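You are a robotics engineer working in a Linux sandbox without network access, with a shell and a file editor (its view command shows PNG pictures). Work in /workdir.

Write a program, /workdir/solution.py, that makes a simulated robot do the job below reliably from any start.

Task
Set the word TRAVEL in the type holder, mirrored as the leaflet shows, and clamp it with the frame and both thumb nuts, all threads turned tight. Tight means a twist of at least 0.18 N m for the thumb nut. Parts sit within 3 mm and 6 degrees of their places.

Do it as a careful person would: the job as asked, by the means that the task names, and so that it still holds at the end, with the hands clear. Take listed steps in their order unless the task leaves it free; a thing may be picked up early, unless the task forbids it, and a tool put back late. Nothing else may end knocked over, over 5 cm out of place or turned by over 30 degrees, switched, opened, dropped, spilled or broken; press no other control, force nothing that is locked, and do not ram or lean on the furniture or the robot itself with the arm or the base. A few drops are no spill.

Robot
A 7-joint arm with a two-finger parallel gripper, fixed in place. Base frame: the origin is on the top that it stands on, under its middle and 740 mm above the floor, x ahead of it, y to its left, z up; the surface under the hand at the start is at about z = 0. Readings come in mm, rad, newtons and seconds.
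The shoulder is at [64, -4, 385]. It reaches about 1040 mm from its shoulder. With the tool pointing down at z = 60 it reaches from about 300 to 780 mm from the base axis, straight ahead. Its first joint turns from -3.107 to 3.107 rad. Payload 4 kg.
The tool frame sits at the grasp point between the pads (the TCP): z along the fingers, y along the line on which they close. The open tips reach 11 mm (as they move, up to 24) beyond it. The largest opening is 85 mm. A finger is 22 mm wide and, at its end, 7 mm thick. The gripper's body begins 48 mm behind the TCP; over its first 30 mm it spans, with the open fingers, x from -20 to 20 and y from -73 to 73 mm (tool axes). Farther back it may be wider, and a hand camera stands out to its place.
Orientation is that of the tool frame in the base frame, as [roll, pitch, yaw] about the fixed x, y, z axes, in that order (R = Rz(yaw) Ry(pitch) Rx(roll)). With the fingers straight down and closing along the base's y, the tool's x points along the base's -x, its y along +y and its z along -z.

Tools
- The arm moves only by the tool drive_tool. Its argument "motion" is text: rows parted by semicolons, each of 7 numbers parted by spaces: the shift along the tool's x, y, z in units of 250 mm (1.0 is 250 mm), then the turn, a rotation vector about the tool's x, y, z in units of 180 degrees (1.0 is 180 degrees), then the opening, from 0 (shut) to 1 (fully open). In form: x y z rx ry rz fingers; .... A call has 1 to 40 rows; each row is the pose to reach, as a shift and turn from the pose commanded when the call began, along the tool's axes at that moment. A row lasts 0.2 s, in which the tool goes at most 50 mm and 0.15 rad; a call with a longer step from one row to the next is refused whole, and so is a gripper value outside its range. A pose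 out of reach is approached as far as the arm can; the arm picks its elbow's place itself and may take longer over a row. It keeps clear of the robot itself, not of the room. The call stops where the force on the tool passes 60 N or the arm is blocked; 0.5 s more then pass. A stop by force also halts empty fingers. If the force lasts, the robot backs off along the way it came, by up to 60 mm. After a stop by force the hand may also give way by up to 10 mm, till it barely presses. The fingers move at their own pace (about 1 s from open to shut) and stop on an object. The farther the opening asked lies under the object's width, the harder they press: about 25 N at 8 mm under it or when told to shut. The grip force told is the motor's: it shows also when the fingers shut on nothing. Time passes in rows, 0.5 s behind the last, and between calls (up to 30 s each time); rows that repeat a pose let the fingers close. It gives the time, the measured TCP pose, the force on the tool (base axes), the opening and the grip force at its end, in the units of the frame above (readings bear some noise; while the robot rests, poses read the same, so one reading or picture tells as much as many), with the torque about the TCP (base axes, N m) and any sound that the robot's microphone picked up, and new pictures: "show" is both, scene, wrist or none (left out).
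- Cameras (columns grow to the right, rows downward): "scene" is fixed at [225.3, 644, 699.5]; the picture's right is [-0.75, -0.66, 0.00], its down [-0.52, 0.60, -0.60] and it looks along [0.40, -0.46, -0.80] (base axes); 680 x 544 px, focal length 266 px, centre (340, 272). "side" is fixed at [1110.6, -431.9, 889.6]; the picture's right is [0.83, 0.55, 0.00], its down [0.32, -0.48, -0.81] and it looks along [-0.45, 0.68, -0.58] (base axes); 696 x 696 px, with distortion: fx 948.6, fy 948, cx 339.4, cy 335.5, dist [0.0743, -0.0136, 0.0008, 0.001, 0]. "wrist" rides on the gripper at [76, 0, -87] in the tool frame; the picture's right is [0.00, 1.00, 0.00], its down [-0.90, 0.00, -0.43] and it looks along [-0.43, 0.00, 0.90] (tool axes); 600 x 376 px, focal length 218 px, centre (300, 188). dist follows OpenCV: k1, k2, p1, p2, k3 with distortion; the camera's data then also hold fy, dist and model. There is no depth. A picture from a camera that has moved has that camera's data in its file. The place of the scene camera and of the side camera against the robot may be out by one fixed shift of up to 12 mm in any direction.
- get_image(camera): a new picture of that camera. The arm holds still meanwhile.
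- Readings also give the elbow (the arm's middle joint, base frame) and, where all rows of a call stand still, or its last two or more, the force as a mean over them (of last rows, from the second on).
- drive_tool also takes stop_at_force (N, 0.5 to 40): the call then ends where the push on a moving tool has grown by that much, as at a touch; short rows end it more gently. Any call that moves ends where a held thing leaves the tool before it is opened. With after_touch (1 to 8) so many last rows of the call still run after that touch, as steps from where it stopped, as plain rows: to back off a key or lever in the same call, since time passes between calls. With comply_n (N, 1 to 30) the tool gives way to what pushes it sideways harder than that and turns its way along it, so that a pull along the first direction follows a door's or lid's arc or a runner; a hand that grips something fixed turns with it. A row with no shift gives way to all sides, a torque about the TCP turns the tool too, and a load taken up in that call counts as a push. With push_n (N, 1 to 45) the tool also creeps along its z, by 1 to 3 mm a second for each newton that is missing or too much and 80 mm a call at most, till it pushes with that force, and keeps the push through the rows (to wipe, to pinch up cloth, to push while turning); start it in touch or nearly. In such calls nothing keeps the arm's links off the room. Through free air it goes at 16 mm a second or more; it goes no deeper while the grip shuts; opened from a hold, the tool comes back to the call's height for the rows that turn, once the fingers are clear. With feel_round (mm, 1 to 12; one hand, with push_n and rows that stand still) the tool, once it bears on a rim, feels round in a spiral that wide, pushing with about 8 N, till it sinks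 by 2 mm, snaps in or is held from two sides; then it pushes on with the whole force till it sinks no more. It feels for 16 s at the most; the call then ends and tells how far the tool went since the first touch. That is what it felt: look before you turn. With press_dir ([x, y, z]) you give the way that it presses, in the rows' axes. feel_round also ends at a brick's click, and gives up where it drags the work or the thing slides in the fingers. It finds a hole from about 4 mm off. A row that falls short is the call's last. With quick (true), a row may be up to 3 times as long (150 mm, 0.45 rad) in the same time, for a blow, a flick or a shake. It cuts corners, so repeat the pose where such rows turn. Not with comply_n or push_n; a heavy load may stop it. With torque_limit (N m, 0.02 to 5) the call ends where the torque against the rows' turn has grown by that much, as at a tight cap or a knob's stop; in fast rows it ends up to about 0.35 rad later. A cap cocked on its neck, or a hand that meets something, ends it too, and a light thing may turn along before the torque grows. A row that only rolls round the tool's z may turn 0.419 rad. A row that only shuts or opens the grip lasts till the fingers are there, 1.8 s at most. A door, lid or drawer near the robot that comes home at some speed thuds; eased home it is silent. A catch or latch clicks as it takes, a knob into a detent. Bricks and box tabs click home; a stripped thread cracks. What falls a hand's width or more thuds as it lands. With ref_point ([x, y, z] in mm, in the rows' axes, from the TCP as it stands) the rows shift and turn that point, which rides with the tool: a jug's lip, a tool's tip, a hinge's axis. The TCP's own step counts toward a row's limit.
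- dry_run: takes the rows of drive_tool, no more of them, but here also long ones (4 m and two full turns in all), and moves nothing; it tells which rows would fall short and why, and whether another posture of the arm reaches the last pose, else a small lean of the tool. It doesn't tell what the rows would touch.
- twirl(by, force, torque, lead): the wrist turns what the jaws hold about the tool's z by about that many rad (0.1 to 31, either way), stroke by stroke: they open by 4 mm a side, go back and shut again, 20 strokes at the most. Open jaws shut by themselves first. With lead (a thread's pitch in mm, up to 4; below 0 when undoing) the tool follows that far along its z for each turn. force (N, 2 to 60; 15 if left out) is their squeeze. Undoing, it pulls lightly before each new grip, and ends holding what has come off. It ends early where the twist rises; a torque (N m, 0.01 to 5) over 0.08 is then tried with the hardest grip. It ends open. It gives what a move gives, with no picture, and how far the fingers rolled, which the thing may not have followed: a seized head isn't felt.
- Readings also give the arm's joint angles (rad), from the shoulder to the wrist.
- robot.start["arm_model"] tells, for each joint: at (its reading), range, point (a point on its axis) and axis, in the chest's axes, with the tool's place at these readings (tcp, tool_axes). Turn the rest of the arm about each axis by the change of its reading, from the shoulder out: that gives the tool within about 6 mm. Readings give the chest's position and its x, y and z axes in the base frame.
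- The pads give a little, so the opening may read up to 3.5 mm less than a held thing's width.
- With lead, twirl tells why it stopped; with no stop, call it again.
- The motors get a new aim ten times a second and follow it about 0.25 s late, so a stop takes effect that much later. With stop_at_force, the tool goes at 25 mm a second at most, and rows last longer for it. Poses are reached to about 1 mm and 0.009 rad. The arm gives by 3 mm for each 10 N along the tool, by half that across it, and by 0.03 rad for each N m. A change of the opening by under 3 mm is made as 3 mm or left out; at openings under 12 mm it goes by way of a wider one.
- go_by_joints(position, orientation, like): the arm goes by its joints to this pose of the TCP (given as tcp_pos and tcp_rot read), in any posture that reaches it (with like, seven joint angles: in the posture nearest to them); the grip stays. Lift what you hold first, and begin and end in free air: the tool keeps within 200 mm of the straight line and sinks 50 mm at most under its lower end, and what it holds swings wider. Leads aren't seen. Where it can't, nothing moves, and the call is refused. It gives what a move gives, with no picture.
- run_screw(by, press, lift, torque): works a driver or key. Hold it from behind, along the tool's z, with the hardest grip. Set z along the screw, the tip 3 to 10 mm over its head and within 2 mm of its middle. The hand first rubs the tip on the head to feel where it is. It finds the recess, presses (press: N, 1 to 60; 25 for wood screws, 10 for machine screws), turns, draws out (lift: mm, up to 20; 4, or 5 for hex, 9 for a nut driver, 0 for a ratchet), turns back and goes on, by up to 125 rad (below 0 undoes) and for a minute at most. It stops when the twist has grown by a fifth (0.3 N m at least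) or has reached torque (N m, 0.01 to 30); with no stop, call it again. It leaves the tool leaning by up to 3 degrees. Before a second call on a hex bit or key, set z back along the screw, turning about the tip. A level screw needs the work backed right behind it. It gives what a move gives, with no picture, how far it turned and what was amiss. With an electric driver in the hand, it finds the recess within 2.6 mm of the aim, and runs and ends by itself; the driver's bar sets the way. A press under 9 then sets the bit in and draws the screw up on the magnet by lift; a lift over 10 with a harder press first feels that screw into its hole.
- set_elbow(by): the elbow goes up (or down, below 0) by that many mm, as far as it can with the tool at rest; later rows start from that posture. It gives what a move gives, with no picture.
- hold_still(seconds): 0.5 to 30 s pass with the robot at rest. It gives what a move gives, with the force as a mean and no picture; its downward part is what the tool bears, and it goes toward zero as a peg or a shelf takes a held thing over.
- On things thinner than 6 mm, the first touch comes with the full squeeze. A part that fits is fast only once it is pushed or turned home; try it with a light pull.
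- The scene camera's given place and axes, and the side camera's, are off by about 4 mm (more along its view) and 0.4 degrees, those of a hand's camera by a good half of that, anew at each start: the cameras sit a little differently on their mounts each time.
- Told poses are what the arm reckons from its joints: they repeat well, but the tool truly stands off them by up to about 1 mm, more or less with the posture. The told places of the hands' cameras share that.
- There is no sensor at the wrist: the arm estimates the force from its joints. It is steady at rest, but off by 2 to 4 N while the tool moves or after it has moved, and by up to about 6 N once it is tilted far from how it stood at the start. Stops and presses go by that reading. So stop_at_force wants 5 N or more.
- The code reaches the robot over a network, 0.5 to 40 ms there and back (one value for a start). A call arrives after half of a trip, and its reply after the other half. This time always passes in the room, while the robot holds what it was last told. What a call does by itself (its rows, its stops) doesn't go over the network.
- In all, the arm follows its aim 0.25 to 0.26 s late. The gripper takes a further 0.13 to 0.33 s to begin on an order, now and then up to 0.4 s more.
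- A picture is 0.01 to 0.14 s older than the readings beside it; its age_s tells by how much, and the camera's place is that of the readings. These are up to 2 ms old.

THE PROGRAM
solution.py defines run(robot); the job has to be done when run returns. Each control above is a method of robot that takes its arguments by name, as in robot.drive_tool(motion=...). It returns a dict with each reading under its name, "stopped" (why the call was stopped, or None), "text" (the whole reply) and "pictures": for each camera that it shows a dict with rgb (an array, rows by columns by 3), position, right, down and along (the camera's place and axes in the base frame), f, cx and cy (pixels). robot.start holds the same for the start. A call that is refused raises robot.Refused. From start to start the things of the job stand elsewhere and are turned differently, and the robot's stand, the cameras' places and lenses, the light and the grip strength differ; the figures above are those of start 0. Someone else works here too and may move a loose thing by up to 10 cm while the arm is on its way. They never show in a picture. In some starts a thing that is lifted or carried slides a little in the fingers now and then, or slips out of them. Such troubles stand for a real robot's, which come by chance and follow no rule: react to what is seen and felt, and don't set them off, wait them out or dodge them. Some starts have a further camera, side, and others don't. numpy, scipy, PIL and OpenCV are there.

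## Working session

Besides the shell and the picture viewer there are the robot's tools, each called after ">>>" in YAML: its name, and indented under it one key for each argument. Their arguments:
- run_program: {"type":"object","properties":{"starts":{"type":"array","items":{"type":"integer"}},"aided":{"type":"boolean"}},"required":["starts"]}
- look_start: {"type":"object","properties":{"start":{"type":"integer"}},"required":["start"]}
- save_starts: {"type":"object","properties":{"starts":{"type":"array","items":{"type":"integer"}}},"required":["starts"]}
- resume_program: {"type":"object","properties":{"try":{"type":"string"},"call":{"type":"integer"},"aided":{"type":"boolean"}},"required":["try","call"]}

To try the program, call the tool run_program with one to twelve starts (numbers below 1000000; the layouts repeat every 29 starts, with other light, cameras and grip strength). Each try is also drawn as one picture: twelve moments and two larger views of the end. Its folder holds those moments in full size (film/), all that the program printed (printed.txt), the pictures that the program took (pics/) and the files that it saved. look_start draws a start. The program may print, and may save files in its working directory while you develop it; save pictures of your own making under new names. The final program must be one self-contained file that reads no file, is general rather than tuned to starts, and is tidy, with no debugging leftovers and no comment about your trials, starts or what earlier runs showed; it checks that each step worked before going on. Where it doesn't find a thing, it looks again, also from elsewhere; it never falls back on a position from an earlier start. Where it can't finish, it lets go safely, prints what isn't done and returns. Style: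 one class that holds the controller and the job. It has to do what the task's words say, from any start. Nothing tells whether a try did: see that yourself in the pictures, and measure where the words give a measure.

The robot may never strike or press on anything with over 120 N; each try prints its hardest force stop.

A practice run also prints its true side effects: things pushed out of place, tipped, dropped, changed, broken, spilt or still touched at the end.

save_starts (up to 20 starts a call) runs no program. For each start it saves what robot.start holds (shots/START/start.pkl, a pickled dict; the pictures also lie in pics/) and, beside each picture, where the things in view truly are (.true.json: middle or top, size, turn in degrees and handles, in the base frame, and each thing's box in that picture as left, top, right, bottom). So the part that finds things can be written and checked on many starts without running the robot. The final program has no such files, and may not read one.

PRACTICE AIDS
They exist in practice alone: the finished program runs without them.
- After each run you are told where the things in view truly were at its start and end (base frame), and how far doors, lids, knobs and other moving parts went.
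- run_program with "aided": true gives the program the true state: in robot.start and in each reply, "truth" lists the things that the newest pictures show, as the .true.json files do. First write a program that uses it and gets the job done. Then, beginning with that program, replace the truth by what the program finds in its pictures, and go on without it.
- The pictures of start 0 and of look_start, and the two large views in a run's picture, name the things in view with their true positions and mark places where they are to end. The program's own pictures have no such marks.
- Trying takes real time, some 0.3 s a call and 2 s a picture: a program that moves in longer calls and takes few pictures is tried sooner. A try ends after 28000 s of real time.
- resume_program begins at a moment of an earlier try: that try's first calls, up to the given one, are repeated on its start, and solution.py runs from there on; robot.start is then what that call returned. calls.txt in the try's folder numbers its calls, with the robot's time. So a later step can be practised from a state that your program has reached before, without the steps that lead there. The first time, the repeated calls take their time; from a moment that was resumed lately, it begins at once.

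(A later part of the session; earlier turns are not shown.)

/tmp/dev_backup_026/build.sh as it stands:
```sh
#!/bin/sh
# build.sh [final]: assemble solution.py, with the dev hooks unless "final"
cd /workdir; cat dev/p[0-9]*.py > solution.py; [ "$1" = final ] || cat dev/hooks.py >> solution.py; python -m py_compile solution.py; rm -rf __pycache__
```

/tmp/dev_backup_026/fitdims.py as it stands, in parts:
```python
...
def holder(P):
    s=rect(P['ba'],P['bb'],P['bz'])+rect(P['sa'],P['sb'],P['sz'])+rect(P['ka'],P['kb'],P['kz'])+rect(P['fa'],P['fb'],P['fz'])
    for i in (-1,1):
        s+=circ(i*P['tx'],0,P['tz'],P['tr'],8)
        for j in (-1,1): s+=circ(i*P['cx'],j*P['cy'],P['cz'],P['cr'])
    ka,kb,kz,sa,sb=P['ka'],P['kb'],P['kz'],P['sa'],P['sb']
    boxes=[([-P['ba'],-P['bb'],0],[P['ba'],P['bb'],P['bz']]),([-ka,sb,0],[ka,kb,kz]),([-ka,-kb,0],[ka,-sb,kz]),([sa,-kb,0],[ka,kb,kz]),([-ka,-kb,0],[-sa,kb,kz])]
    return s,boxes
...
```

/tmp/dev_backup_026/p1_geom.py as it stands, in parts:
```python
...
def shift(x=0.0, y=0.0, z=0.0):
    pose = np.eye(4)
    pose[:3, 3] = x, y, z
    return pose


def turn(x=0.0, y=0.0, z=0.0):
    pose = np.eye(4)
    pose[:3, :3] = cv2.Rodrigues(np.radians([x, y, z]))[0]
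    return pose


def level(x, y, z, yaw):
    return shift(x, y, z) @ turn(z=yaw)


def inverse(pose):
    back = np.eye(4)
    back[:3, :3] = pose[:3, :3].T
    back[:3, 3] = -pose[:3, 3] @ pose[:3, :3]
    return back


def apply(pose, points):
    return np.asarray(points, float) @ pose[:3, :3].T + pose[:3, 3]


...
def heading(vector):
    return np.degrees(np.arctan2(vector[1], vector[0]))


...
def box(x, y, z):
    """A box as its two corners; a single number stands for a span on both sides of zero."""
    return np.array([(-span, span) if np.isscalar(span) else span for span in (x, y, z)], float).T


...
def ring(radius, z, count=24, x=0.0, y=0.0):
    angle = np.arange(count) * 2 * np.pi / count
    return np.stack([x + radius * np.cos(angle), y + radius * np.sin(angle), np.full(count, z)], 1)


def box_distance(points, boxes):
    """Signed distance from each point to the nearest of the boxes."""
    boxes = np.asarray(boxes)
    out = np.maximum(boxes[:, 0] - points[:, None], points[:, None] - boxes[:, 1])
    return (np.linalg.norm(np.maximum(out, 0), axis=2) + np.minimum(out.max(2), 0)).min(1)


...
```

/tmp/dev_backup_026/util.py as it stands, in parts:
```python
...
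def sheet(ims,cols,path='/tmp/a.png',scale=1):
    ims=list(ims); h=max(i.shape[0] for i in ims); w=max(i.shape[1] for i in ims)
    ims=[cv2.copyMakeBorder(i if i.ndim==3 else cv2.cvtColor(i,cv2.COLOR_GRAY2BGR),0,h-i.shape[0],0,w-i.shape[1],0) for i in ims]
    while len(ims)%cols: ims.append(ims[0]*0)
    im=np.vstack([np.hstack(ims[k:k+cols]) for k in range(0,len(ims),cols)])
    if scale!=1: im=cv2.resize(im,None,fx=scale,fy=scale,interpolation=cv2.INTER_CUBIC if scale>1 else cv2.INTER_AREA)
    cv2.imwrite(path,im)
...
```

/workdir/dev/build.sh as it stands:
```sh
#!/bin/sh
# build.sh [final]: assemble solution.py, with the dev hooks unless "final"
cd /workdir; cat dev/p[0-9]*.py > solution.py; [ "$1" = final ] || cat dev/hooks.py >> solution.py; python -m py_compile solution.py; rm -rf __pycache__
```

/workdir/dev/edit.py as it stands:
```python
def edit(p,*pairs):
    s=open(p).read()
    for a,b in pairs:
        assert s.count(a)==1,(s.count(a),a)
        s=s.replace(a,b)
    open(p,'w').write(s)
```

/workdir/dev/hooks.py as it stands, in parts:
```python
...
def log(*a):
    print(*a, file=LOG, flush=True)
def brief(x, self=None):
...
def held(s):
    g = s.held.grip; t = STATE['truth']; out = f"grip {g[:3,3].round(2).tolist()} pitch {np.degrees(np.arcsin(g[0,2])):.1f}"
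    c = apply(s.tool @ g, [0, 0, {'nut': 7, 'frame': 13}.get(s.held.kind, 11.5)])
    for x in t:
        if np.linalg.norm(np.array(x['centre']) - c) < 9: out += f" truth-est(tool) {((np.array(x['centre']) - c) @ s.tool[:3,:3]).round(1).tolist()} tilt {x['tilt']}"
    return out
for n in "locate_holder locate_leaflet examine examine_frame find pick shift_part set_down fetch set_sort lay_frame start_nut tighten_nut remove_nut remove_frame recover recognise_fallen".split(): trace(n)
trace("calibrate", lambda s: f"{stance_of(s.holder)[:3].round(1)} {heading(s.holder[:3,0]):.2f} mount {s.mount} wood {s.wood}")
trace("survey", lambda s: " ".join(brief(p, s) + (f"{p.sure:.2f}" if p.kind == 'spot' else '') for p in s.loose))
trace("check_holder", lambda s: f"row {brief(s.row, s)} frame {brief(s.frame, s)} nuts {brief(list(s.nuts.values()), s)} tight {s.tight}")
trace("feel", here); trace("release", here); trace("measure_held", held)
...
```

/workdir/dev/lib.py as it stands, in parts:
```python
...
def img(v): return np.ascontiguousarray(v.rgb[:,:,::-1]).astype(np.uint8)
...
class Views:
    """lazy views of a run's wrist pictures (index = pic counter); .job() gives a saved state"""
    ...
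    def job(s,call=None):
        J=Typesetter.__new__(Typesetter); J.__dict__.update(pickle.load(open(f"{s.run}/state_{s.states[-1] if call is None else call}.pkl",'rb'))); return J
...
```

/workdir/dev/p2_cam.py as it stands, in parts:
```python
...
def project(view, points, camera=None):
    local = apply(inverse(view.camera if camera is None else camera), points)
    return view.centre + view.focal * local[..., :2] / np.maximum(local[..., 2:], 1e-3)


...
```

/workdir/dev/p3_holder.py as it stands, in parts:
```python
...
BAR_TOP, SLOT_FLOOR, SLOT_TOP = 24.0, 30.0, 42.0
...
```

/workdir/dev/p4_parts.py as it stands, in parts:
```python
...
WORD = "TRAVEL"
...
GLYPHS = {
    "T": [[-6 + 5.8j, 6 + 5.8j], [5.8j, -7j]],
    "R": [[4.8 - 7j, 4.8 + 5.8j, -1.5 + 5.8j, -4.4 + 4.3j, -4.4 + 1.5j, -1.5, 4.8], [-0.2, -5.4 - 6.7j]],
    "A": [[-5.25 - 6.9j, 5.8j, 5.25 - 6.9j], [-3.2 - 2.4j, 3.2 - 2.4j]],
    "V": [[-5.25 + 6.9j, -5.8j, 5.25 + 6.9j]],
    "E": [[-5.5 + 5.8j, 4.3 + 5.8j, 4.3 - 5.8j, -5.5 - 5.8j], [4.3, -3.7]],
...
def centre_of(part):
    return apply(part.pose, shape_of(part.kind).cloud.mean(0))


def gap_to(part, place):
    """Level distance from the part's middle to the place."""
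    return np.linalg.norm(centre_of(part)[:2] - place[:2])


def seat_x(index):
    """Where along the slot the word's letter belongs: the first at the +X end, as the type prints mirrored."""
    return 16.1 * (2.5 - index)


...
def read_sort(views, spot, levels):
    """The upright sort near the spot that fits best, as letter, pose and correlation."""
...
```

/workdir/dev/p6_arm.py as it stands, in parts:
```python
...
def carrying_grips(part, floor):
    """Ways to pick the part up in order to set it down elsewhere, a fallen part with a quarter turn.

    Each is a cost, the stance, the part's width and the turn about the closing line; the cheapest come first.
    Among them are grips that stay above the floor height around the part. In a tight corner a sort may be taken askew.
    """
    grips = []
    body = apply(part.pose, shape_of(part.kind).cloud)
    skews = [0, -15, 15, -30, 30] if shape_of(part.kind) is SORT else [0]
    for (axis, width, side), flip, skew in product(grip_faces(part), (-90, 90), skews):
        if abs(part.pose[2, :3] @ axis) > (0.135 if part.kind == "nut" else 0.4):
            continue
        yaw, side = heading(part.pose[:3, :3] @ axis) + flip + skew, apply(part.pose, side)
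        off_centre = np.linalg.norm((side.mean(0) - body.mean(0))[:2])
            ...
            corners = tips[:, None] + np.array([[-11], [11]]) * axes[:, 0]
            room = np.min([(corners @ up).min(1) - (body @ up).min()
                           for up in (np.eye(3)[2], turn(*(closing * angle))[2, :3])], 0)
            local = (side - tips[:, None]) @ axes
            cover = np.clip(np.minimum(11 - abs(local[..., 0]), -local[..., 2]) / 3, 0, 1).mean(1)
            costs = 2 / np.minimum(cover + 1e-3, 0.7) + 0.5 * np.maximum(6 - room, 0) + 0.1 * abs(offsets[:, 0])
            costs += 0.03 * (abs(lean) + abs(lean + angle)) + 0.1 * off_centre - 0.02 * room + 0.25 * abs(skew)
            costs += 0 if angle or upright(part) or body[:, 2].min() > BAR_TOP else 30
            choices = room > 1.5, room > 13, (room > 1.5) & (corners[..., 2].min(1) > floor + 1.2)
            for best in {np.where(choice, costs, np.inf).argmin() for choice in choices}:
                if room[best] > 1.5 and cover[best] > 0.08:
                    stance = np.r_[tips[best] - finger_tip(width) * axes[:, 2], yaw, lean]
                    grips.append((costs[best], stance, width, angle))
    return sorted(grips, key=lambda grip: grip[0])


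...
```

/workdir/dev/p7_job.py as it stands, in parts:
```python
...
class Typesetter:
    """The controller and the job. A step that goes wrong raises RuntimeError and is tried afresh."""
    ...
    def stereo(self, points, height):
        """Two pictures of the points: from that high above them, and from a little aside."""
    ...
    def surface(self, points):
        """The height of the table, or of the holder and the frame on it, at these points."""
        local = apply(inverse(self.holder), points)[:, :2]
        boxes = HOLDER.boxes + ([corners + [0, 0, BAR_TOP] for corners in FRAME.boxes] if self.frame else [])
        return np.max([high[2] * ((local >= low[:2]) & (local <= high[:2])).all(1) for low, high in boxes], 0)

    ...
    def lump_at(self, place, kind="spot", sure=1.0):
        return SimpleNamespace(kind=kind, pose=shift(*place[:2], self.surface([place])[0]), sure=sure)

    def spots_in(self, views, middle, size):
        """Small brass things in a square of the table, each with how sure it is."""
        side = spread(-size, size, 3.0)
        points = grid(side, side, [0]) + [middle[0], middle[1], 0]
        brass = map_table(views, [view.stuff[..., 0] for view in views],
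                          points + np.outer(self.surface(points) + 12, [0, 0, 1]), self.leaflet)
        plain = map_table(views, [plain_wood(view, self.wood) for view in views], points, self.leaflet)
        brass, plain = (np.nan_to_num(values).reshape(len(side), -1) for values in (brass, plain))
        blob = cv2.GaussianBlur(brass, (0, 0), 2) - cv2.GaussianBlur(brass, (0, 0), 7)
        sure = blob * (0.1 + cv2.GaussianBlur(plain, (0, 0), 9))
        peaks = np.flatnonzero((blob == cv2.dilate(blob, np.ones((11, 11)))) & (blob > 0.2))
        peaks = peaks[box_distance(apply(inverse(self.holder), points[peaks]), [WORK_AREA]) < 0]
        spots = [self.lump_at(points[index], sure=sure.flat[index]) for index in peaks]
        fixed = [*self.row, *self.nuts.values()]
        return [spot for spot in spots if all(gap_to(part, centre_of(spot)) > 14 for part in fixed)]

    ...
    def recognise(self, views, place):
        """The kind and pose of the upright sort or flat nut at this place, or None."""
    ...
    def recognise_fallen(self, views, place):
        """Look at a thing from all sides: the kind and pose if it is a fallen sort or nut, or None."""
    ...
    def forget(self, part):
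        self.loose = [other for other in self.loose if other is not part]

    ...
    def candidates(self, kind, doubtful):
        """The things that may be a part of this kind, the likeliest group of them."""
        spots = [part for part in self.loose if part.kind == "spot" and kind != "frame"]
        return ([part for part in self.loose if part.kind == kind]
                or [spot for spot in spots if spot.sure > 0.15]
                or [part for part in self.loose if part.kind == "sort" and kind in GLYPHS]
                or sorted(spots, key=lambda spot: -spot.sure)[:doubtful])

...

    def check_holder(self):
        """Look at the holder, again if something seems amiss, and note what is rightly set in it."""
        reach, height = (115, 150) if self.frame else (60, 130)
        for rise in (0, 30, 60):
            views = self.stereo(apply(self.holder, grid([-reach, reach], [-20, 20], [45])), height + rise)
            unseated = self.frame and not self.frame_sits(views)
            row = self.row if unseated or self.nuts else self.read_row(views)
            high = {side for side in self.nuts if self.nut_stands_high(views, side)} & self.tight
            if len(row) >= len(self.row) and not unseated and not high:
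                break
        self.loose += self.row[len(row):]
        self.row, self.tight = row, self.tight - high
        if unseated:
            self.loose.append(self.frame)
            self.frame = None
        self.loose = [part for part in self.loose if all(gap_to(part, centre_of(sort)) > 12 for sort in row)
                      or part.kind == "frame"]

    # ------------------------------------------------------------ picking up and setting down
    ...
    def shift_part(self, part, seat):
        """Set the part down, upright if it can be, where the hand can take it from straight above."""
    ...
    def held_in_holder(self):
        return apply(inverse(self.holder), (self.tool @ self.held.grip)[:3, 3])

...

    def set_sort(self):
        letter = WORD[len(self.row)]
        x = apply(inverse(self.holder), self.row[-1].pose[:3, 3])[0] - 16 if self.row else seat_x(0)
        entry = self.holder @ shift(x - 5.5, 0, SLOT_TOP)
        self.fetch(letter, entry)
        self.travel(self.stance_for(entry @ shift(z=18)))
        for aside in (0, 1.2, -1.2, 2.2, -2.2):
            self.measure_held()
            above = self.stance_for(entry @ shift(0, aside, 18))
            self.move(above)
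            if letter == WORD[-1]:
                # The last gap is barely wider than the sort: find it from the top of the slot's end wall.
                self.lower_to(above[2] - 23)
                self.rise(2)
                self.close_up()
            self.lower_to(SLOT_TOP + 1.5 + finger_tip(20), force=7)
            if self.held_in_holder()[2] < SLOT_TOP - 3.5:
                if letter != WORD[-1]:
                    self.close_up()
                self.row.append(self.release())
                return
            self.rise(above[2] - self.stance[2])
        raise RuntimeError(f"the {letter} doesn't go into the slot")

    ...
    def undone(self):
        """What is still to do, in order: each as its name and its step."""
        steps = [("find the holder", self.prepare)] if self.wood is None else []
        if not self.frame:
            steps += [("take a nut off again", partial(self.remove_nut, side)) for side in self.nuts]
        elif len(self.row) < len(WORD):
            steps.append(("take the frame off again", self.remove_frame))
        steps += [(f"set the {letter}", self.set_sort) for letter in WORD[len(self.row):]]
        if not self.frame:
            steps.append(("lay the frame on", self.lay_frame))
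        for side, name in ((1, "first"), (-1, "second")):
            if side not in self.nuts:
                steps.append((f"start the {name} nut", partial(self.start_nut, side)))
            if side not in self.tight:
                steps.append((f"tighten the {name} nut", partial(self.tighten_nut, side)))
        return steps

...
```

```bash
cd /workdir && grep -n "^def read_sort" -A24 dev/p4_parts.py | cut -d- -f2- | cut -c1-130; python - <<'E'
exec(open('dev/edit.py').read())
edit('dev/p7_job.py',('''    def check_holder(self):
''','''    def strays(self):
        """What lies in the slot or on its walls and is no part of the row."""
        return [part for part in self.loose if part.kind != "frame" and self.surface([centre_of(part)])[0] == SLOT_TOP]

    def note_strays(self, views):
        for part in self.strays():
            self.forget(part)
        if len(self.row) < len(WORD) and not self.frame:
            spots = [spot for spot in self.spots_in(views, self.holder[:3, 3], 75) if spot.pose[2, 3] == SLOT_TOP]
            # A sort that stands right beside the row makes no spot of its own.
            _, pose, score = read_sort(views, apply(self.holder, [seat_x(len(self.row)) - 2, 0, 0]), [SLOT_FLOOR])
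            if score > 0.8 and all(gap_to(part, pose[:3, 3]) > 12 for part in self.row + spots):
                spots.append(self.lump_at(pose[:3, 3]))
            self.loose += spots

    def check_holder(self):
'''),
('''        self.loose += self.row[len(row):]
        self.row, self.tight = row, self.tight - high
''','''        self.row, self.tight = row, self.tight - high
'''),
('''        self.loose = [part for part in self.loose if all(gap_to(part, centre_of(sort)) > 12 for sort in row)
                      or part.kind == "frame"]
''','''        self.note_strays(views)
'''),
('''    def set_sort(self):
''','''    def clear_slot(self):
        """Put the outermost stray back on the table. One that can't be made out is taken to lie along the slot."""
        part = min(self.strays(), key=lambda part: centre_of(part) @ self.holder[:3, 0])
        place = centre_of(part)
        views = self.stereo(place + ring(35, 0, 8), 145)
        lying = level(*place[:2], SLOT_TOP + 2, heading(self.holder[:3, 0])) @ turn(y=90) @ shift(z=-8)
        part.kind, part.pose = self.recognise(views, place) or self.recognise_fallen(views, place) or ("sort", lying)
        self.shift_part(part, self.holder @ shift(z=SLOT_TOP))

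    def set_sort(self):
'''),
('''        steps += [(f"set the {letter}", self.set_sort) for letter in WORD[len(self.row):]]
''','''        if self.strays():
            steps.append(("clear the slot", self.clear_slot))
        steps += [(f"set the {letter}", self.set_sort) for letter in WORD[len(self.row):]]
'''),
('''                or [part for part in self.loose if part.kind == "sort" and kind in GLYPHS]
''','''                or [part for part in self.loose if part.kind == "sort" and kind in GLYPHS]
'''))
edit('dev/p6_arm.py',('''            choices = room > 1.5, room > 13, (room > 1.5) & (corners[..., 2].min(1) > floor + 1.2)
''','''            above = (room > 1.5) & (corners[..., 2].min(1) > floor + 1.2)
            choices = [room > 1.5, room > 13, above]
            if floor >= SLOT_TOP:
                choices += [above & (offsets[:, 0] < -5), above & (offsets[:, 0] > 5)]
'''),
('''    Among them are grips that stay above the floor height around the part. In a tight corner a sort may be taken askew.
''','''    Among them are grips that stay above the floor height around the part. In a tight corner a sort may be taken askew,
    and on the holder with the pads' edges.
'''))
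edit('dev/hooks.py',("set_sort lay_frame","set_sort clear_slot lay_frame"),
('''tight {s.tight}")''','''tight {s.tight} strays {brief(s.strays(), s)}")'''))
E
sh dev/build.sh; cat > /tmp/t.py <<'E'
exec(open('/workdir/dev/lib.py').read())
import re,gc
n=0;t0=time.time()
for d in sorted(glob.glob('/workdir/runs/03[67]_start*')):
    run=os.path.basename(d); V=Views(run); L=open(d+'/log.txt').read().split('\n')
    heads=[(l.split()[0],int(re.search(r'call=(\d+)',l)[1]),int(re.search(r'pic=(\d+)',l)[1])) for l in L if re.match(r'^[a-z_]+ \[',l)]
    k=0
    for a,b in zip(heads,heads[1:]):
        if a[0]=='check_holder' and b[0] in('set_sort','lay_frame') and b[2]-a[2]>=2 and os.path.exists(f'{d}/state_{b[1]}.pkl'):
            o=-1 if run.startswith('037') else 0
            J=V.job(b[1]); views=[V[b[2]-1+o],V[b[2]+o]]
            J.note_strays(views); sp=J.strays(); n+=1
            if sp and k<3: k+=1; print(run,b[1],len(J.row),[(apply(inverse(J.holder),s.pose[:3,3]).round().tolist()[:2],round(float(s.sure),2)) for s in sp])
    del V; gc.collect()
print(n,time.time()-t0)
E
python /tmp/t.py
```

```text
124:def read_sort(views, spot, levels):
    """The upright sort near the spot that fits best, as letter, pose and correlation."""
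    places = grid(spot[0] + np.arange(-11, 12), spot[1] + np.arange(-11, 12), levels)
    patches = sum(normalised(shine(view, places[:, None] + DISC + [0, 0, SORT_HEIGHT])) for view in views)
    scores = patches @ turned_glyphs().transpose(0, 2, 1)
    fits = []
    for index in np.argsort(-scores.max((1, 2)))[:4]:
        place, yaw = np.unravel_index(scores[index].argmax(), scores[index].shape)
        letter = list(GLYPHS)[index]
        fits.append((letter, *fit_glyph(views, level(*places[place], 10 * yaw), letter)))
    return max(fits, key=lambda fit: fit[2])


def against_wood(view, wood):
    """The picture's redness, yellowness and brightness less the table's, which is brighter in a patch of sun."""
    red, yellow, bright = np.moveaxis(view.colour - wood, -1, 0)
    return red, yellow, bright - np.maximum(view.surround - wood[2], 0)


def brass_and_dark(view, wood):
    """Two pictures, from 0 to 1: of brass (yellower than the table, or a pale glint) and of other dark things."""
    red, yellow, bright = against_wood(view, wood)
    glint = np.minimum((bright - 0.25) / 0.1, (-red - 0.06) / 0.03) * (yellow > -0.15)
    brass = np.clip(np.maximum((yellow - 0.14) / 0.14, glint), 0, 1)
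    return np.dstack([brass, np.clip((-bright - 0.5) / 0.25, 0, 1) * (1 - brass)]).astype(np.float32)
036_start220 318 4 [([-34.0, 0.0], 0.21)]
036_start220 346 4 [([-30.0, 0.0], 0.19)]
036_start220 374 4 [([-30.0, 0.0], 0.2)]
037_start220 712 1 [([-36.0, 2.0], 0.18), ([13.0, -0.0], 0.06)]
037_start220 762 1 [([-34.0, 0.0], 0.14), ([19.0, 2.0], 0.12)]
037_start220 809 1 [([-34.0, 0.0], 0.14), ([19.0, 2.0], 0.12)]
102 12.544947624206543
```

```bash
cd /workdir && python - <<'E'
exec(open('dev/edit.py').read())
edit('dev/p7_job.py',('''            # A sort that stands right beside the row makes no spot of its own.
            _, pose, score = read_sort(views, apply(self.holder, [seat_x(len(self.row)) - 2, 0, 0]), [SLOT_FLOOR])
            if score > 0.8 and all(gap_to(part, pose[:3, 3]) > 12 for part in self.row + spots):
                spots.append(self.lump_at(pose[:3, 3]))
            self.loose += spots
''','''            # An upright sort in the slot may make no spot of its own.
            for index in range(len(self.row), len(WORD)):
                kind, pose, score = read_sort(views, apply(self.holder, [seat_x(index), 0, 0]), [SLOT_FLOOR])
                if score > 0.8 and all(gap_to(part, pose[:3, 3]) > 12 for part in self.row):
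                    spots = [spot for spot in spots if gap_to(spot, pose[:3, 3]) > 12]
                    spots.append(SimpleNamespace(kind=kind, pose=pose))
            self.loose += spots
'''),
('''        if self.strays():
''','''        if len(self.row) < len(WORD) and self.strays():
'''),
('''        fixed = [*self.row, *self.nuts.values()]
''','''        fixed = self.nuts.values() if self.frame else self.row
'''))
E
sh dev/build.sh; sed -i 's/,round(float(s.sure),2))/,s.kind)/' /tmp/t.py; python /tmp/t.py; echo /workdir/runs/037_start220/state_712.pkl > dev/resume.txt; grep -n "^712 \|^713 \|^714 " runs/037_start220/calls.txt; grep -c "" runs/037_start220/calls.txt;  grep "call=712 " runs/037_start220/log.txt | head -1; tail -1 runs/037_start220/calls.txt; sed -n 1,3p runs/037_start220/calls.txt;  sed -n 316,320p runs/037_start220/calls.txt; sed -n 316,320p runs/036_start220/calls.txt
```

```text
036_start220 318 4 [([-34.0, 0.0], 'spot')]
036_start220 346 4 [([-30.0, 0.0], 'spot')]
036_start220 374 4 [([-30.0, 0.0], 'spot')]
037_start220 712 1 [([-36.0, 2.0], 'spot'), ([14.0, -1.0], 'A'), ([-3.0, -1.0], 'V')]
037_start220 762 1 [([-34.0, 0.0], 'spot'), ([19.0, 2.0], 'spot')]
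037_start220 809 1 [([-34.0, 0.0], 'spot'), ([19.0, 2.0], 'spot')]
102 28.593345642089844
712:712 1307.2 s get_image
713:713 1308.8 s go_by_joints
714:714 1308.8 s get_image
1467
set_sort [] t=1307 call=712 pic=148
1467 2443.0 s drive_tool
1 1.4 s drive_tool
2 9.2 s go_by_joints
3 9.2 s get_image
316 635.2 s get_image
317 636.2 s go_by_joints
318 636.3 s get_image
319 637.3 s go_by_joints
320 637.4 s get_image
316 632.9 s get_image
317 633.9 s go_by_joints
318 634.0 s get_image
319 635.3 s go_by_joints
320 635.3 s get_image
```

```bash
cd /workdir && cat > dev/slot_inject.py <<'E'
RNG = np.random.default_rng(int(time.time() * 1000) % 2**31)
PLAN = list("TRAVEL")
_travel0 = Typesetter.travel
def _travel(self, goal, route=None):
    if self.held and self.held.kind in PLAN and box_distance(apply(inverse(self.holder), [goal[:3]]), [box(110, 12, (50, 200))])[0] < 0:
        PLAN.remove(self.held.kind)
        off = np.array([RNG.uniform(-12, 12), RNG.uniform(-11, 11), RNG.uniform(0, 20)])
        g = goal + [*(self.holder[:3, :3] @ off), RNG.uniform(-25, 25), RNG.uniform(-5, 15)]
        _travel0(self, g)
        log('      INJECT drop', self.held.kind, self.held_in_holder().round(1))
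        w = (self.held.width + 10) / 85
        self.robot.drive_tool(motion=f"0 0 0 0 0 0 {w}; 0 0 0 0 0 0 {w}; 0 0 0 0 0 0 {w}")
        self.robot.drive_tool(motion=f"0 0 -0.05 0 0 0 {w}; 0 0 -0.1 0 0 0 {w}")
        self.reply = self.robot.drive_tool(motion="0 0 0 0 0 0 0; 0 0 0 0 0 0 0")
        self.aim = self.tool
        self.held.grip = shift(z=25) @ self.held.grip
        raise RuntimeError("inj")
    return _travel0(self, goal, route)
Typesetter.travel = _travel
_undone0 = Typesetter.undone
Typesetter.undone = lambda self: [s for s in _undone0(self) if s[0].startswith(("set the", "find", "clear"))]
_print = print
def print(*a, **k):
    if 'file' in k or not str(a[0]).startswith(("Trouble", "Passing")): _print(*a, **k)
E
cp dev/slot_inject.py dev/inject.py
```

```text
(no output)
```

>>> run_program:
  starts: [138,139,140,141,142,143]
  aided: true

```text
start 138: the program ran to its end; ended at 4066 s after 2388 calls; force stops 0; side effects: none; picture: runs/038_start138/film.png
truly, at the start (base frame, mm): letter t sort middle [349.0, -224.0, 12.0], turned -156.0 degrees; letter r sort middle [365.0, -146.0, 12.0], turned -39.0 degrees; letter a sort middle [646.0, -111.0, 12.0], turned 55.0 degrees; letter v sort middle [392.0, -281.0, 12.0], turned 172.0 degrees; letter e sort middle [454.0, -105.0, 18.0], turned 78.0 degrees; letter l sort middle [517.0, -16.0, 12.0], turned -25.0 degrees; clamp frame middle [684.0, 143.0, 13.0], turned 43.0 degrees; thumb nut middle [751.0, -60.0, 7.0], turned -179.0 degrees; thumb nut middle [823.0, 3.0, 7.0], turned 57.0 degrees; letter f sort middle [510.0, -121.0, 18.0], turned 48.0 degrees; letter k sort middle [593.0, -197.0, 18.0], turned 48.0 degrees; type board middle [515.0, -158.0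, 5.0], turned 48.0 degrees; leaflet middle [406.0, 128.0, 133.0], turned 34.0 degrees; knobbed cover middle [262.0, -212.0, 9.0], turned -135.0 degrees
truly, at the end (base frame, mm): letter t sort middle [669.0, 25.0, 42.0], turned 45.0 degrees; letter r sort middle [657.0, 14.0, 42.0], turned 45.0 degrees; letter a sort middle [646.0, 3.0, 42.0], turned 45.0 degrees; letter v sort middle [635.0, -9.0, 42.0], turned 45.0 degrees; letter e sort middle [624.0, -20.0, 42.0], turned 45.0 degrees; letter l sort middle [612.0, -36.0, 54.0], turned 85.0 degrees; clamp frame middle [684.0, 143.0, 13.0], turned 43.0 degrees; thumb nut middle [751.0, -60.0, 7.0], turned -179.0 degrees; thumb nut middle [823.0, 3.0, 7.0], turned 57.0 degrees; letter k sort middle [593.0, -197.0, 18.0], turned 48.0 degrees; letter f sort middle [510.0, -121.0, 18.0], turned 48.0 degrees; type board middle [515.0, -158.0, 5.0], turned 48.0 degrees; leaflet middle [406.0, 128.0, 133.0], turned 34.0 degrees
Not done: set the L.
cpu 576 t 4066 calls 2383 pics 821 arm 127

start 139: the program ran to its end; ended at 1687 s after 867 calls; force stops 0; side effects: none; picture: runs/038_start139/film.png
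truly, at the start (base frame, mm): letter t sort middle [318.0, -254.0, 12.0], turned 72.0 degrees; letter r sort middle [234.0, -149.0, 12.0], turned 142.0 degrees; letter a sort middle [439.0, -384.0, 12.0], turned -120.0 degrees; letter v sort middle [434.0, -80.0, 12.0], turned 97.0 degrees; letter e sort middle [376.0, -400.0, 12.0], turned 37.0 degrees; letter l sort middle [263.0, -191.0, 12.0], turned -1.0 degrees; clamp frame middle [667.0, -240.0, 13.0], turned -135.0 degrees; thumb nut middle [826.0, -54.0, 7.0], turned -7.0 degrees; thumb nut middle [627.0, -129.0, 7.0], turned -108.0 degrees; knobbed cover middle [191.0, -283.0, 9.0], turned -135.0 degrees; long divider middle [85.0, -304.0, 19.0], turned -45.0 degrees; cross divider middle [57.0, -332.0, 19.0], turned -45.0 degrees; cross divider middle [28.0, -361.0, 19.0], turned -45.0 degrees; divider rest middle [42.0, -346.0, 7.0], turned -135.0 degrees; cross divider middle [0.0, -389.0, 19.0], turned -45.0 degrees; stud box middle [134.0, -226.0, 10.0], turned -135.0 degrees
truly, at the end (base frame, mm): letter t sort middle [598.0, -46.0, 42.0], turned 45.0 degrees; letter r sort middle [587.0, -57.0, 42.0], turned 45.0 degrees; letter a sort middle [575.0, -68.0, 42.0], turned 45.0 degrees; letter v sort middle [564.0, -79.0, 42.0], turned 45.0 degrees; letter e sort middle [553.0, -91.0, 42.0], turned 45.0 degrees; letter l sort middle [541.0, -102.0, 42.0], turned 46.0 degrees; clamp frame middle [667.0, -240.0, 13.0], turned -135.0 degrees; thumb nut middle [826.0, -54.0, 7.0], turned -7.0 degrees; thumb nut middle [631.0, -129.0, 7.0], turned -108.0 degrees; letter k sort middle [511.0, -286.0, 18.0], turned 45.0 degrees; letter f sort middle [432.0, -207.0, 18.0], turned 45.0 degrees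; type board middle [435.0, -244.0, 5.0], turned 45.0 degrees; leaflet middle [383.0, 91.0, 133.0], turned 54.0 degrees
The word is set and clamped.
cpu 241 t 1686 calls 867 pics 250 arm 68

start 140: the program ran to its end; ended at 1665 s after 815 calls; force stops 0; side effects: none; picture: runs/038_start140/film.png
truly, at the start (base frame, mm): letter t sort middle [494.0, 158.0, 12.0], turned 14.0 degrees; letter r sort middle [624.0, 154.0, 12.0], turned -143.0 degrees; letter a sort middle [511.0, 308.0, 18.0], turned 48.0 degrees; letter v sort middle [400.0, 292.0, 18.0], turned -56.0 degrees; letter e sort middle [538.0, 189.0, 12.0], turned -74.0 degrees; letter l sort middle [360.0, 398.0, 12.0], turned -85.0 degrees; clamp frame middle [565.0, 466.0, 13.0], turned 75.0 degrees; thumb nut middle [447.0, 659.0, 7.0], turned 34.0 degrees; thumb nut middle [515.0, 669.0, 7.0], turned 43.0 degrees; knobbed cover middle [335.0, 85.0, 9.0], turned -90.0 degrees; cross divider middle [275.0, -45.0, 19.0], turned 0.0 degrees; long divider middle [275.0, -5.0, 19.0], turned 0.0 degrees; cross divider middle [275.0, -85.0, 19.0], turned 0.0 degrees; divider rest middle [275.0, -65.0, 7.0], turned -90.0 degrees; cross divider middle [275.0, -125.0, 19.0], turned 0.0 degrees; stud box middle [255.0, 85.0, 10.0], turned -90.0 degrees
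truly, at the end (base frame, mm): letter t sort middle [455.0, 541.0, 42.0], turned 90.0 degrees; letter r sort middle [455.0, 525.0, 42.0], turned 90.0 degrees; letter a sort middle [455.0, 509.0, 42.0], turned 90.0 degrees; letter v sort middle [455.0, 493.0, 42.0], turned 90.0 degrees; letter e sort middle [455.0, 477.0, 42.0], turned 90.0 degrees; letter l sort middle [455.0, 459.0, 42.0], turned 91.0 degrees; clamp frame middle [565.0, 466.0, 13.0], turned 75.0 degrees; thumb nut middle [447.0, 659.0, 7.0], turned 34.0 degrees; thumb nut middle [515.0, 669.0, 7.0], turned 43.0 degrees; letter k sort middle [559.0, 302.0, 18.0], turned 91.0 degrees; letter f sort middle [447.0, 299.0, 18.0], turned 91.0 degrees; type board middle [476.0, 276.0, 5.0], turned 91.0 degrees; leaflet middle [180.0, 458.0, 133.0], turned 99.0 degrees
The word is set and clamped.
cpu 228 t 1665 calls 815 pics 220 arm 94

start 141: the program ran to its end; ended at 3912 s after 2395 calls; force stops 0; side effects: none; picture: runs/038_start141/film.png
truly, at the start (base frame, mm): letter t sort middle [439.0, -60.0, 12.0], turned -140.0 degrees; letter r sort middle [611.0, -203.0, 12.0], turned 90.0 degrees; letter a sort middle [476.0, -292.0, 18.0], turned -168.0 degrees; letter v sort middle [419.0, -146.0, 18.0], turned -36.0 degrees; letter e sort middle [613.0, -150.0, 12.0], turned 144.0 degrees; letter l sort middle [345.0, -248.0, 12.0], turned -145.0 degrees; clamp frame middle [753.0, -42.0, 13.0], turned -149.0 degrees; thumb nut middle [889.0, 41.0, 7.0], turned -79.0 degrees; thumb nut middle [706.0, 125.0, 7.0], turned 164.0 degrees; letter f sort middle [457.0, -198.0, 18.0], turned 43.0 degrees; leaflet middle [398.0, 128.0, 133.0], turned 49.0 degrees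; type board middle [458.0, -235.0, 5.0], turned 43.0 degrees; letter k sort middle [533.0, -280.0, 18.0], turned 43.0 degrees
truly, at the end (base frame, mm): letter t sort middle [633.0, -10.0, 42.0], turned 45.0 degrees; letter r sort middle [688.0, -67.0, 15.0], turned -151.0 degrees; letter a sort middle [476.0, -292.0, 18.0], turned -168.0 degrees; letter v sort middle [419.0, -146.0, 18.0], turned -36.0 degrees; letter e sort middle [613.0, -150.0, 12.0], turned 144.0 degrees; letter l sort middle [345.0, -248.0, 12.0], turned -145.0 degrees; clamp frame middle [754.0, -42.0, 13.0], turned -149.0 degrees; thumb nut middle [889.0, 41.0, 7.0], turned -79.0 degrees; thumb nut middle [706.0, 125.0, 7.0], turned 164.0 degrees; leaflet middle [398.0, 128.0, 133.0], turned 49.0 degrees; letter f sort middle [457.0, -198.0, 18.0], turned 43.0 degrees; type board middle [458.0, -235.0, 5.0], turned 43.0 degrees; letter k sort middle [533.0, -280.0, 18.0], turned 43.0 degrees; knobbed cover middle [226.0, -247.0, 9.0], turned -135.0 degrees; stud box middle [170.0, -191.0, 10.0], turned -135.0 degrees
Not done: set the R, set the A, set the V, set the E, set the L.
cpu 772 t 3912 calls 2395 pics 1057 arm 143

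start 142: the program ran to its end; ended at 1880 s after 943 calls; force stops 0; side effects: none; picture: runs/038_start142/film.png
truly, at the start (base frame, mm): letter t sort middle [652.0, -109.0, 12.0], turned 110.0 degrees; letter r sort middle [334.0, -258.0, 12.0], turned -174.0 degrees; letter a sort middle [412.0, -298.0, 12.0], turned -97.0 degrees; letter v sort middle [490.0, 24.0, 12.0], turned -148.0 degrees; letter e sort middle [352.0, -97.0, 12.0], turned 84.0 degrees; letter l sort middle [505.0, -22.0, 12.0], turned -124.0 degrees; clamp frame middle [755.0, 10.0, 13.0], turned -121.0 degrees; thumb nut middle [620.0, 94.0, 7.0], turned -120.0 degrees; thumb nut middle [471.0, -77.0, 7.0], turned -60.0 degrees; letter f sort middle [467.0, -172.0, 18.0], turned 45.0 degrees; type board middle [470.0, -209.0, 5.0], turned 45.0 degrees; leaflet middle [387.0, 136.0, 133.0], turned 41.0 degrees; letter k sort middle [547.0, -251.0, 18.0], turned 45.0 degrees; knobbed cover middle [226.0, -247.0, 9.0], turned -135.0 degrees
truly, at the end (base frame, mm): letter t sort middle [633.0, -10.0, 42.0], turned 45.0 degrees; letter r sort middle [622.0, -22.0, 42.0], turned 45.0 degrees; letter a sort middle [611.0, -33.0, 42.0], turned 45.0 degrees; letter v sort middle [600.0, -44.0, 42.0], turned 45.0 degrees; letter e sort middle [588.0, -55.0, 42.0], turned 45.0 degrees; letter l sort middle [577.0, -67.0, 42.0], turned 45.0 degrees; clamp frame middle [755.0, 10.0, 13.0], turned -121.0 degrees; thumb nut middle [620.0, 94.0, 7.0], turned -120.0 degrees; thumb nut middle [471.0, -77.0, 7.0], turned -60.0 degrees; letter k sort middle [547.0, -251.0, 18.0], turned 45.0 degrees; letter f sort middle [467.0, -172.0, 18.0], turned 45.0 degrees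; type board middle [470.0, -209.0, 5.0], turned 45.0 degrees; leaflet middle [387.0, 136.0, 133.0], turned 41.0 degrees; knobbed cover middle [226.0, -247.0, 9.0], turned -135.0 degrees
The word is set and clamped.
cpu 260 t 1880 calls 943 pics 264 arm 122

start 143: the program ran to its end; ended at 2046 s after 1078 calls; force stops 0; side effects: none; picture: runs/038_start143/film.png
truly, at the start (base frame, mm): letter t sort middle [637.0, -154.0, 12.0], turned 111.0 degrees; letter r sort middle [383.0, -312.0, 12.0], turned 157.0 degrees; letter a sort middle [403.0, -227.0, 12.0], turned 132.0 degrees; letter v sort middle [545.0, -237.0, 18.0], turned -82.0 degrees; letter e sort middle [673.0, -190.0, 12.0], turned 171.0 degrees; letter l sort middle [528.0, -21.0, 12.0], turned 79.0 degrees; clamp frame middle [765.0, -10.0, 13.0], turned 65.0 degrees; thumb nut middle [595.0, 104.0, 7.0], turned -140.0 degrees; thumb nut middle [840.0, 123.0, 7.0], turned 25.0 degrees; leaflet middle [407.0, 154.0, 133.0], turned 40.0 degrees; letter f sort middle [492.0, -132.0, 18.0], turned 49.0 degrees; type board middle [497.0, -169.0, 5.0], turned 49.0 degrees; letter k sort middle [576.0, -206.0, 18.0], turned 49.0 degrees
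truly, at the end (base frame, mm): letter t sort middle [669.0, 25.0, 42.0], turned 45.0 degrees; letter r sort middle [658.0, 14.0, 42.0], turned 45.0 degrees; letter a sort middle [646.0, 3.0, 42.0], turned 45.0 degrees; letter v sort middle [635.0, -9.0, 42.0], turned 45.0 degrees; letter e sort middle [624.0, -20.0, 42.0], turned 45.0 degrees; letter l sort middle [611.0, -32.0, 42.0], turned 43.0 degrees; clamp frame middle [793.0, -89.0, 13.0], turned 54.0 degrees; thumb nut middle [595.0, 104.0, 7.0], turned -140.0 degrees; thumb nut middle [840.0, 123.0, 7.0], turned 25.0 degrees; letter f sort middle [492.0, -132.0, 18.0], turned 49.0 degrees; letter k sort middle [576.0, -206.0, 18.0], turned 49.0 degrees; type board middle [497.0, -169.0, 5.0], turned 49.0 degrees; leaflet middle [407.0, 154.0, 133.0], turned 40.0 degrees; knobbed cover middle [262.0, -212.0, 9.0], turned -135.0 degrees; stud box middle [205.0, -156.0, 10.0], turned -135.0 degrees
The word is set and clamped.
cpu 282 t 2046 calls 1078 pics 318 arm 137
```

```bash
cd /workdir && g(){ awk -v k="INJECT drop $2" 'index($0,k){f=1} f' runs/038_start$1/log.txt; }; g 138 L | grep "^[a-z!]\|^-> None row\|pick \[\|!! " | grep -v "^check_h\|^recover" | sed 's/row \[.*strays/strays/' | cut -c1-150 | head -14; echo; g 141 R | grep "^[a-z!]\|^-> None row\|pick \[\|!! \|      -> \[<s\|  -> \[<R" | grep -v "^check_h\|^recover\|!! fetch" | sed 's/row \[.*strays/strays/' | cut -c1-150 | head -22; for s in 138 139 140 142 143; do echo $s $(grep "^!!" runs/038_start$s/log.txt | grep -v inj | cut -c1-70| sort | uniq -c); done
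```

```text
!! set_sort: inj
-> None strays []
set_sort [] t=1369 call=701 pic=200
    pick [<L [-38.6, 0.7, 42.0] 40.0>, [610.7, -36.1, 77.6, 84.9, 0.0], 20, 32] t=1436 call=739 pic=215
!! set_sort: the L doesn't go into the slot
-> None strays []
set_sort [] t=1538 call=792 pic=222
    !! find: no L is to be found
  !! fetch: no L is to be found
!! set_sort: no L is to be found
-> None strays []
set_sort [] t=1712 call=906 pic=269
    !! find: no L is to be found
  !! fetch: no L is to be found

!! set_sort: inj
-> None strays []
set_sort [] t=541 call=301 pic=108
      -> [<spot [41.1, -80.7, 0.0] -45.0>] 
      -> [<spot [-407.9, 118.3, 0.0] -45.0>] 
      -> [<spot [41.1, -76.4, 0.0] -45.0>] 
      -> [<spot [-412.1, 122.5, 0.0] -45.0>] 
      -> [<spot [-386.7, 186.0, 0.0] -45.0>] 
      -> [<spot [41.1, -76.4, 0.0] -45.0>] 
      -> [<spot [-412.1, 122.5, 0.0] -45.0>] 
    !! find: no R is to be found
!! set_sort: no R is to be found
-> None strays []
set_sort [] t=789 call=461 pic=181
      -> [<spot [41.1, -80.7, 0.0] -45.0>] 
      -> [<spot [-403.6, 118.3, 0.0] -45.0>] 
      -> [<spot [41.1, -76.4, 0.0] -45.0>] 
      -> [<spot [-412.1, 122.5, 0.0] -45.0>] 
      -> [<spot [41.1, -76.4, 0.0] -45.0>] 
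      -> [<spot [-412.1, 122.5, 0.0] -45.0>] 
    !! find: no R is to be found
!! set_sort: no R is to be found
138 1 !! clear_slot: the fingers didn't get hold of the sort 3 !! recover: row 1 steps farther than a row can; nothing moved 8 !! set_sort: no L is to be found 5 !! set_sort: the L doesn't go into the slot 1 !! set_sort: the sort has left the fingers
139 1 !! set_sort: the fingers didn't get hold of the sort
140
142
143 1 !! set_sort: no L is to be found
```

```bash
cd /workdir && g(){ awk -v k="INJECT drop $2" 'index($0,k){f=1} f' runs/038_start$1/log.txt; }; g 138 L | awk '/pick \[<L \[-38.6/{f=1} f' | cut -c1-130 | head -24; grep -B8 -m1 "!! recover" runs/038_start138/log.txt | cut -c1-170; grep -B12 -m1 "no L is" runs/038_start143/log.txt | cut -c1-120 | tail -3; awk '/INJECT drop L/{f=1} f' runs/038_start143/log.txt | grep "pick \[" | head -2 | cut -c1-150;  cat > /tmp/t.py <<'E'
exec(open('/workdir/dev/lib.py').read())
def crop(v,c,r=45,k=4):
    p=project(v,np.array([c]))[0]; x,y=int(p[0]),int(p[1]); im=cv2.copyMakeBorder(img(v),r,r,r,r,cv2.BORDER_CONSTANT)[y:y+2*r,x:x+2*r]
    return cv2.resize(im,None,fx=k,fy=k,interpolation=cv2.INTER_CUBIC)
import re
V=Views('038_start138'); c=apply(V.st.holder,[-38,0,50])
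ims=[crop(V[k],c,50,3) for k in (199,200,214,216)]
V=Views('038_start141'); c=apply(V.st.holder,[41,-78,14])
L=open('/workdir/runs/038_start141/log.txt').read().split('\n')
k=[i for i,l in enumerate(L) if 'spot [41.1, -80.7' in l and '-> [' in l][0]
p=int(re.search(r'pic=(\d+)',L[k-1])[1]); print(L[k-2:k+1])
ims+=[crop(V[q],c,50,3) for q in (p,p+1,p+2,p+3)]
sheet(ims,4)
E
python /tmp/t.py
```

```text
    pick [<L [-38.6, 0.7, 42.0] 40.0>, [610.7, -36.1, 77.6, 84.9, 0.0], 20, 32] t=1436 call=739 pic=215
      feel [[0, 0, -32.00]] t=1448 call=741 pic=215
      -> 0.10 tcp(H) [-42.4, -2.6, 77.7] F(H) [1.1, 1.0, 1.8] w 31.7 
  measure_held [] t=1457 call=745 pic=215
  -> None grip [5.43, 0.0, 35.46] pitch -0.0 truth-est(tool) [-3.4, -1.0, 0.7] tilt 21
  feel [[0, 0, -23.13]] t=1458 call=747 pic=216
  -> 7.24 tcp(H) [-50.3, 0.0, 79.7] F(H) [1.1, -1.8, 0.7] w 20.9 stopped in row 15: the force on the tool
  feel [[7.4, 7.4, 0.0]] t=1462 call=749 pic=216
  -> -0.24 tcp(H) [-39.5, -0.2, 81.1] F(H) [-0.9, -1.1, 0.5] w 20.9 
  feel [[0, 0, -13.93]] t=1466 call=750 pic=216
  -> 10.10 tcp(H) [-39.3, -0.8, 77.9] F(H) [-1.1, -1.8, 1.1] w 20.9 stopped in row 7: the force on the tool 
  measure_held [] t=1469 call=752 pic=216
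  -> None grip [5.23, 0.0, 35.35] pitch -0.0 truth-est(tool) [-3.5, -1.0, 0.5] tilt 20
  feel [[0, 0, -23.17]] t=1470 call=754 pic=217
  -> 6.75 tcp(H) [-49.4, 1.7, 79.1] F(H) [-0.1, -0.5, 2.8] w 20.9 stopped in row 14: the force on the tool
  feel [[7.6, 7.6, 0.0]] t=1474 call=756 pic=217
  -> 0.11 tcp(H) [-39.0, 1.7, 80.7] F(H) [-1.1, -0.6, 0.0] w 20.9 
  feel [[0, 0, -13.27]] t=1477 call=757 pic=217
  -> 10.30 tcp(H) [-39.3, 1.4, 78.1] F(H) [-0.8, -0.7, 1.2] w 20.9 stopped in row 6: the force on the tool 
  measure_held [] t=1480 call=759 pic=217
  -> None grip [4.97, 0.0, 35.21] pitch 0.0 truth-est(tool) [-3.7, -0.5, 0.3] tilt 19
  feel [[0, 0, -23.03]] t=1481 call=761 pic=218
  -> 6.69 tcp(H) [-49.3, -1.7, 78.9] F(H) [0.6, 0.0, 0.8] w 20.4 stopped in row 16: the force on the tool
  feel [[7.4, 7.4, 0.0]] t=1485 call=763 pic=218
      REFUSED go_by_joints it found no way there; nothing moved [-29.  68.  -1.  76. -60.  53. 133.] [-33.  75.   0.  55. -45.  73. -50.] [ 660. -146.   71.]
      STOP stopped in row 11: the held thing left the tool; the commanded pose is now the measured one 0.0
      !! set_down: the sort has left the fingers
    !! shift_part: the sort has left the fingers
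  !! fetch: the sort has left the fingers
!! set_sort: the sort has left the fingers
recover [] t=848 call=443 pic=131
      REFUSED drive_tool row 1 steps farther than a row can; nothing moved [-27.  70.   7.  71. -63.  62.  92.] [] []
!! recover: row 1 steps farther than a row can; nothing moved
      examine [[767.7, 403.6, 14.5]] t=1690 call=900 pic=266
      -> [] 
    !! find: no L is to be found
      pick [<sort [-31.0, 83.2, 8.5] -24.9 fallen>, [565.4, 34.8, 30.7, 42.5, 5.0], 20, 38.14] t=1841 call=977 pic=297
      pick [<sort [-94.4, 86.2, 8.3] -44.9 fallen>, [519.8, -6.6, 30.6, 12.5, 0.0], 20, 32.00] t=1901 call=1007 pic=305
['      examine [[688.3, -67.5, 14.5]] t=563 call=317 pic=115', '        recognise_fallen [[<view>, <view>], [691.3, -67.5, 14.5]] t=571 call=321 pic=117', '      -> [<spot [41.1, -80.7, 0.0] -45.0>] ']
```

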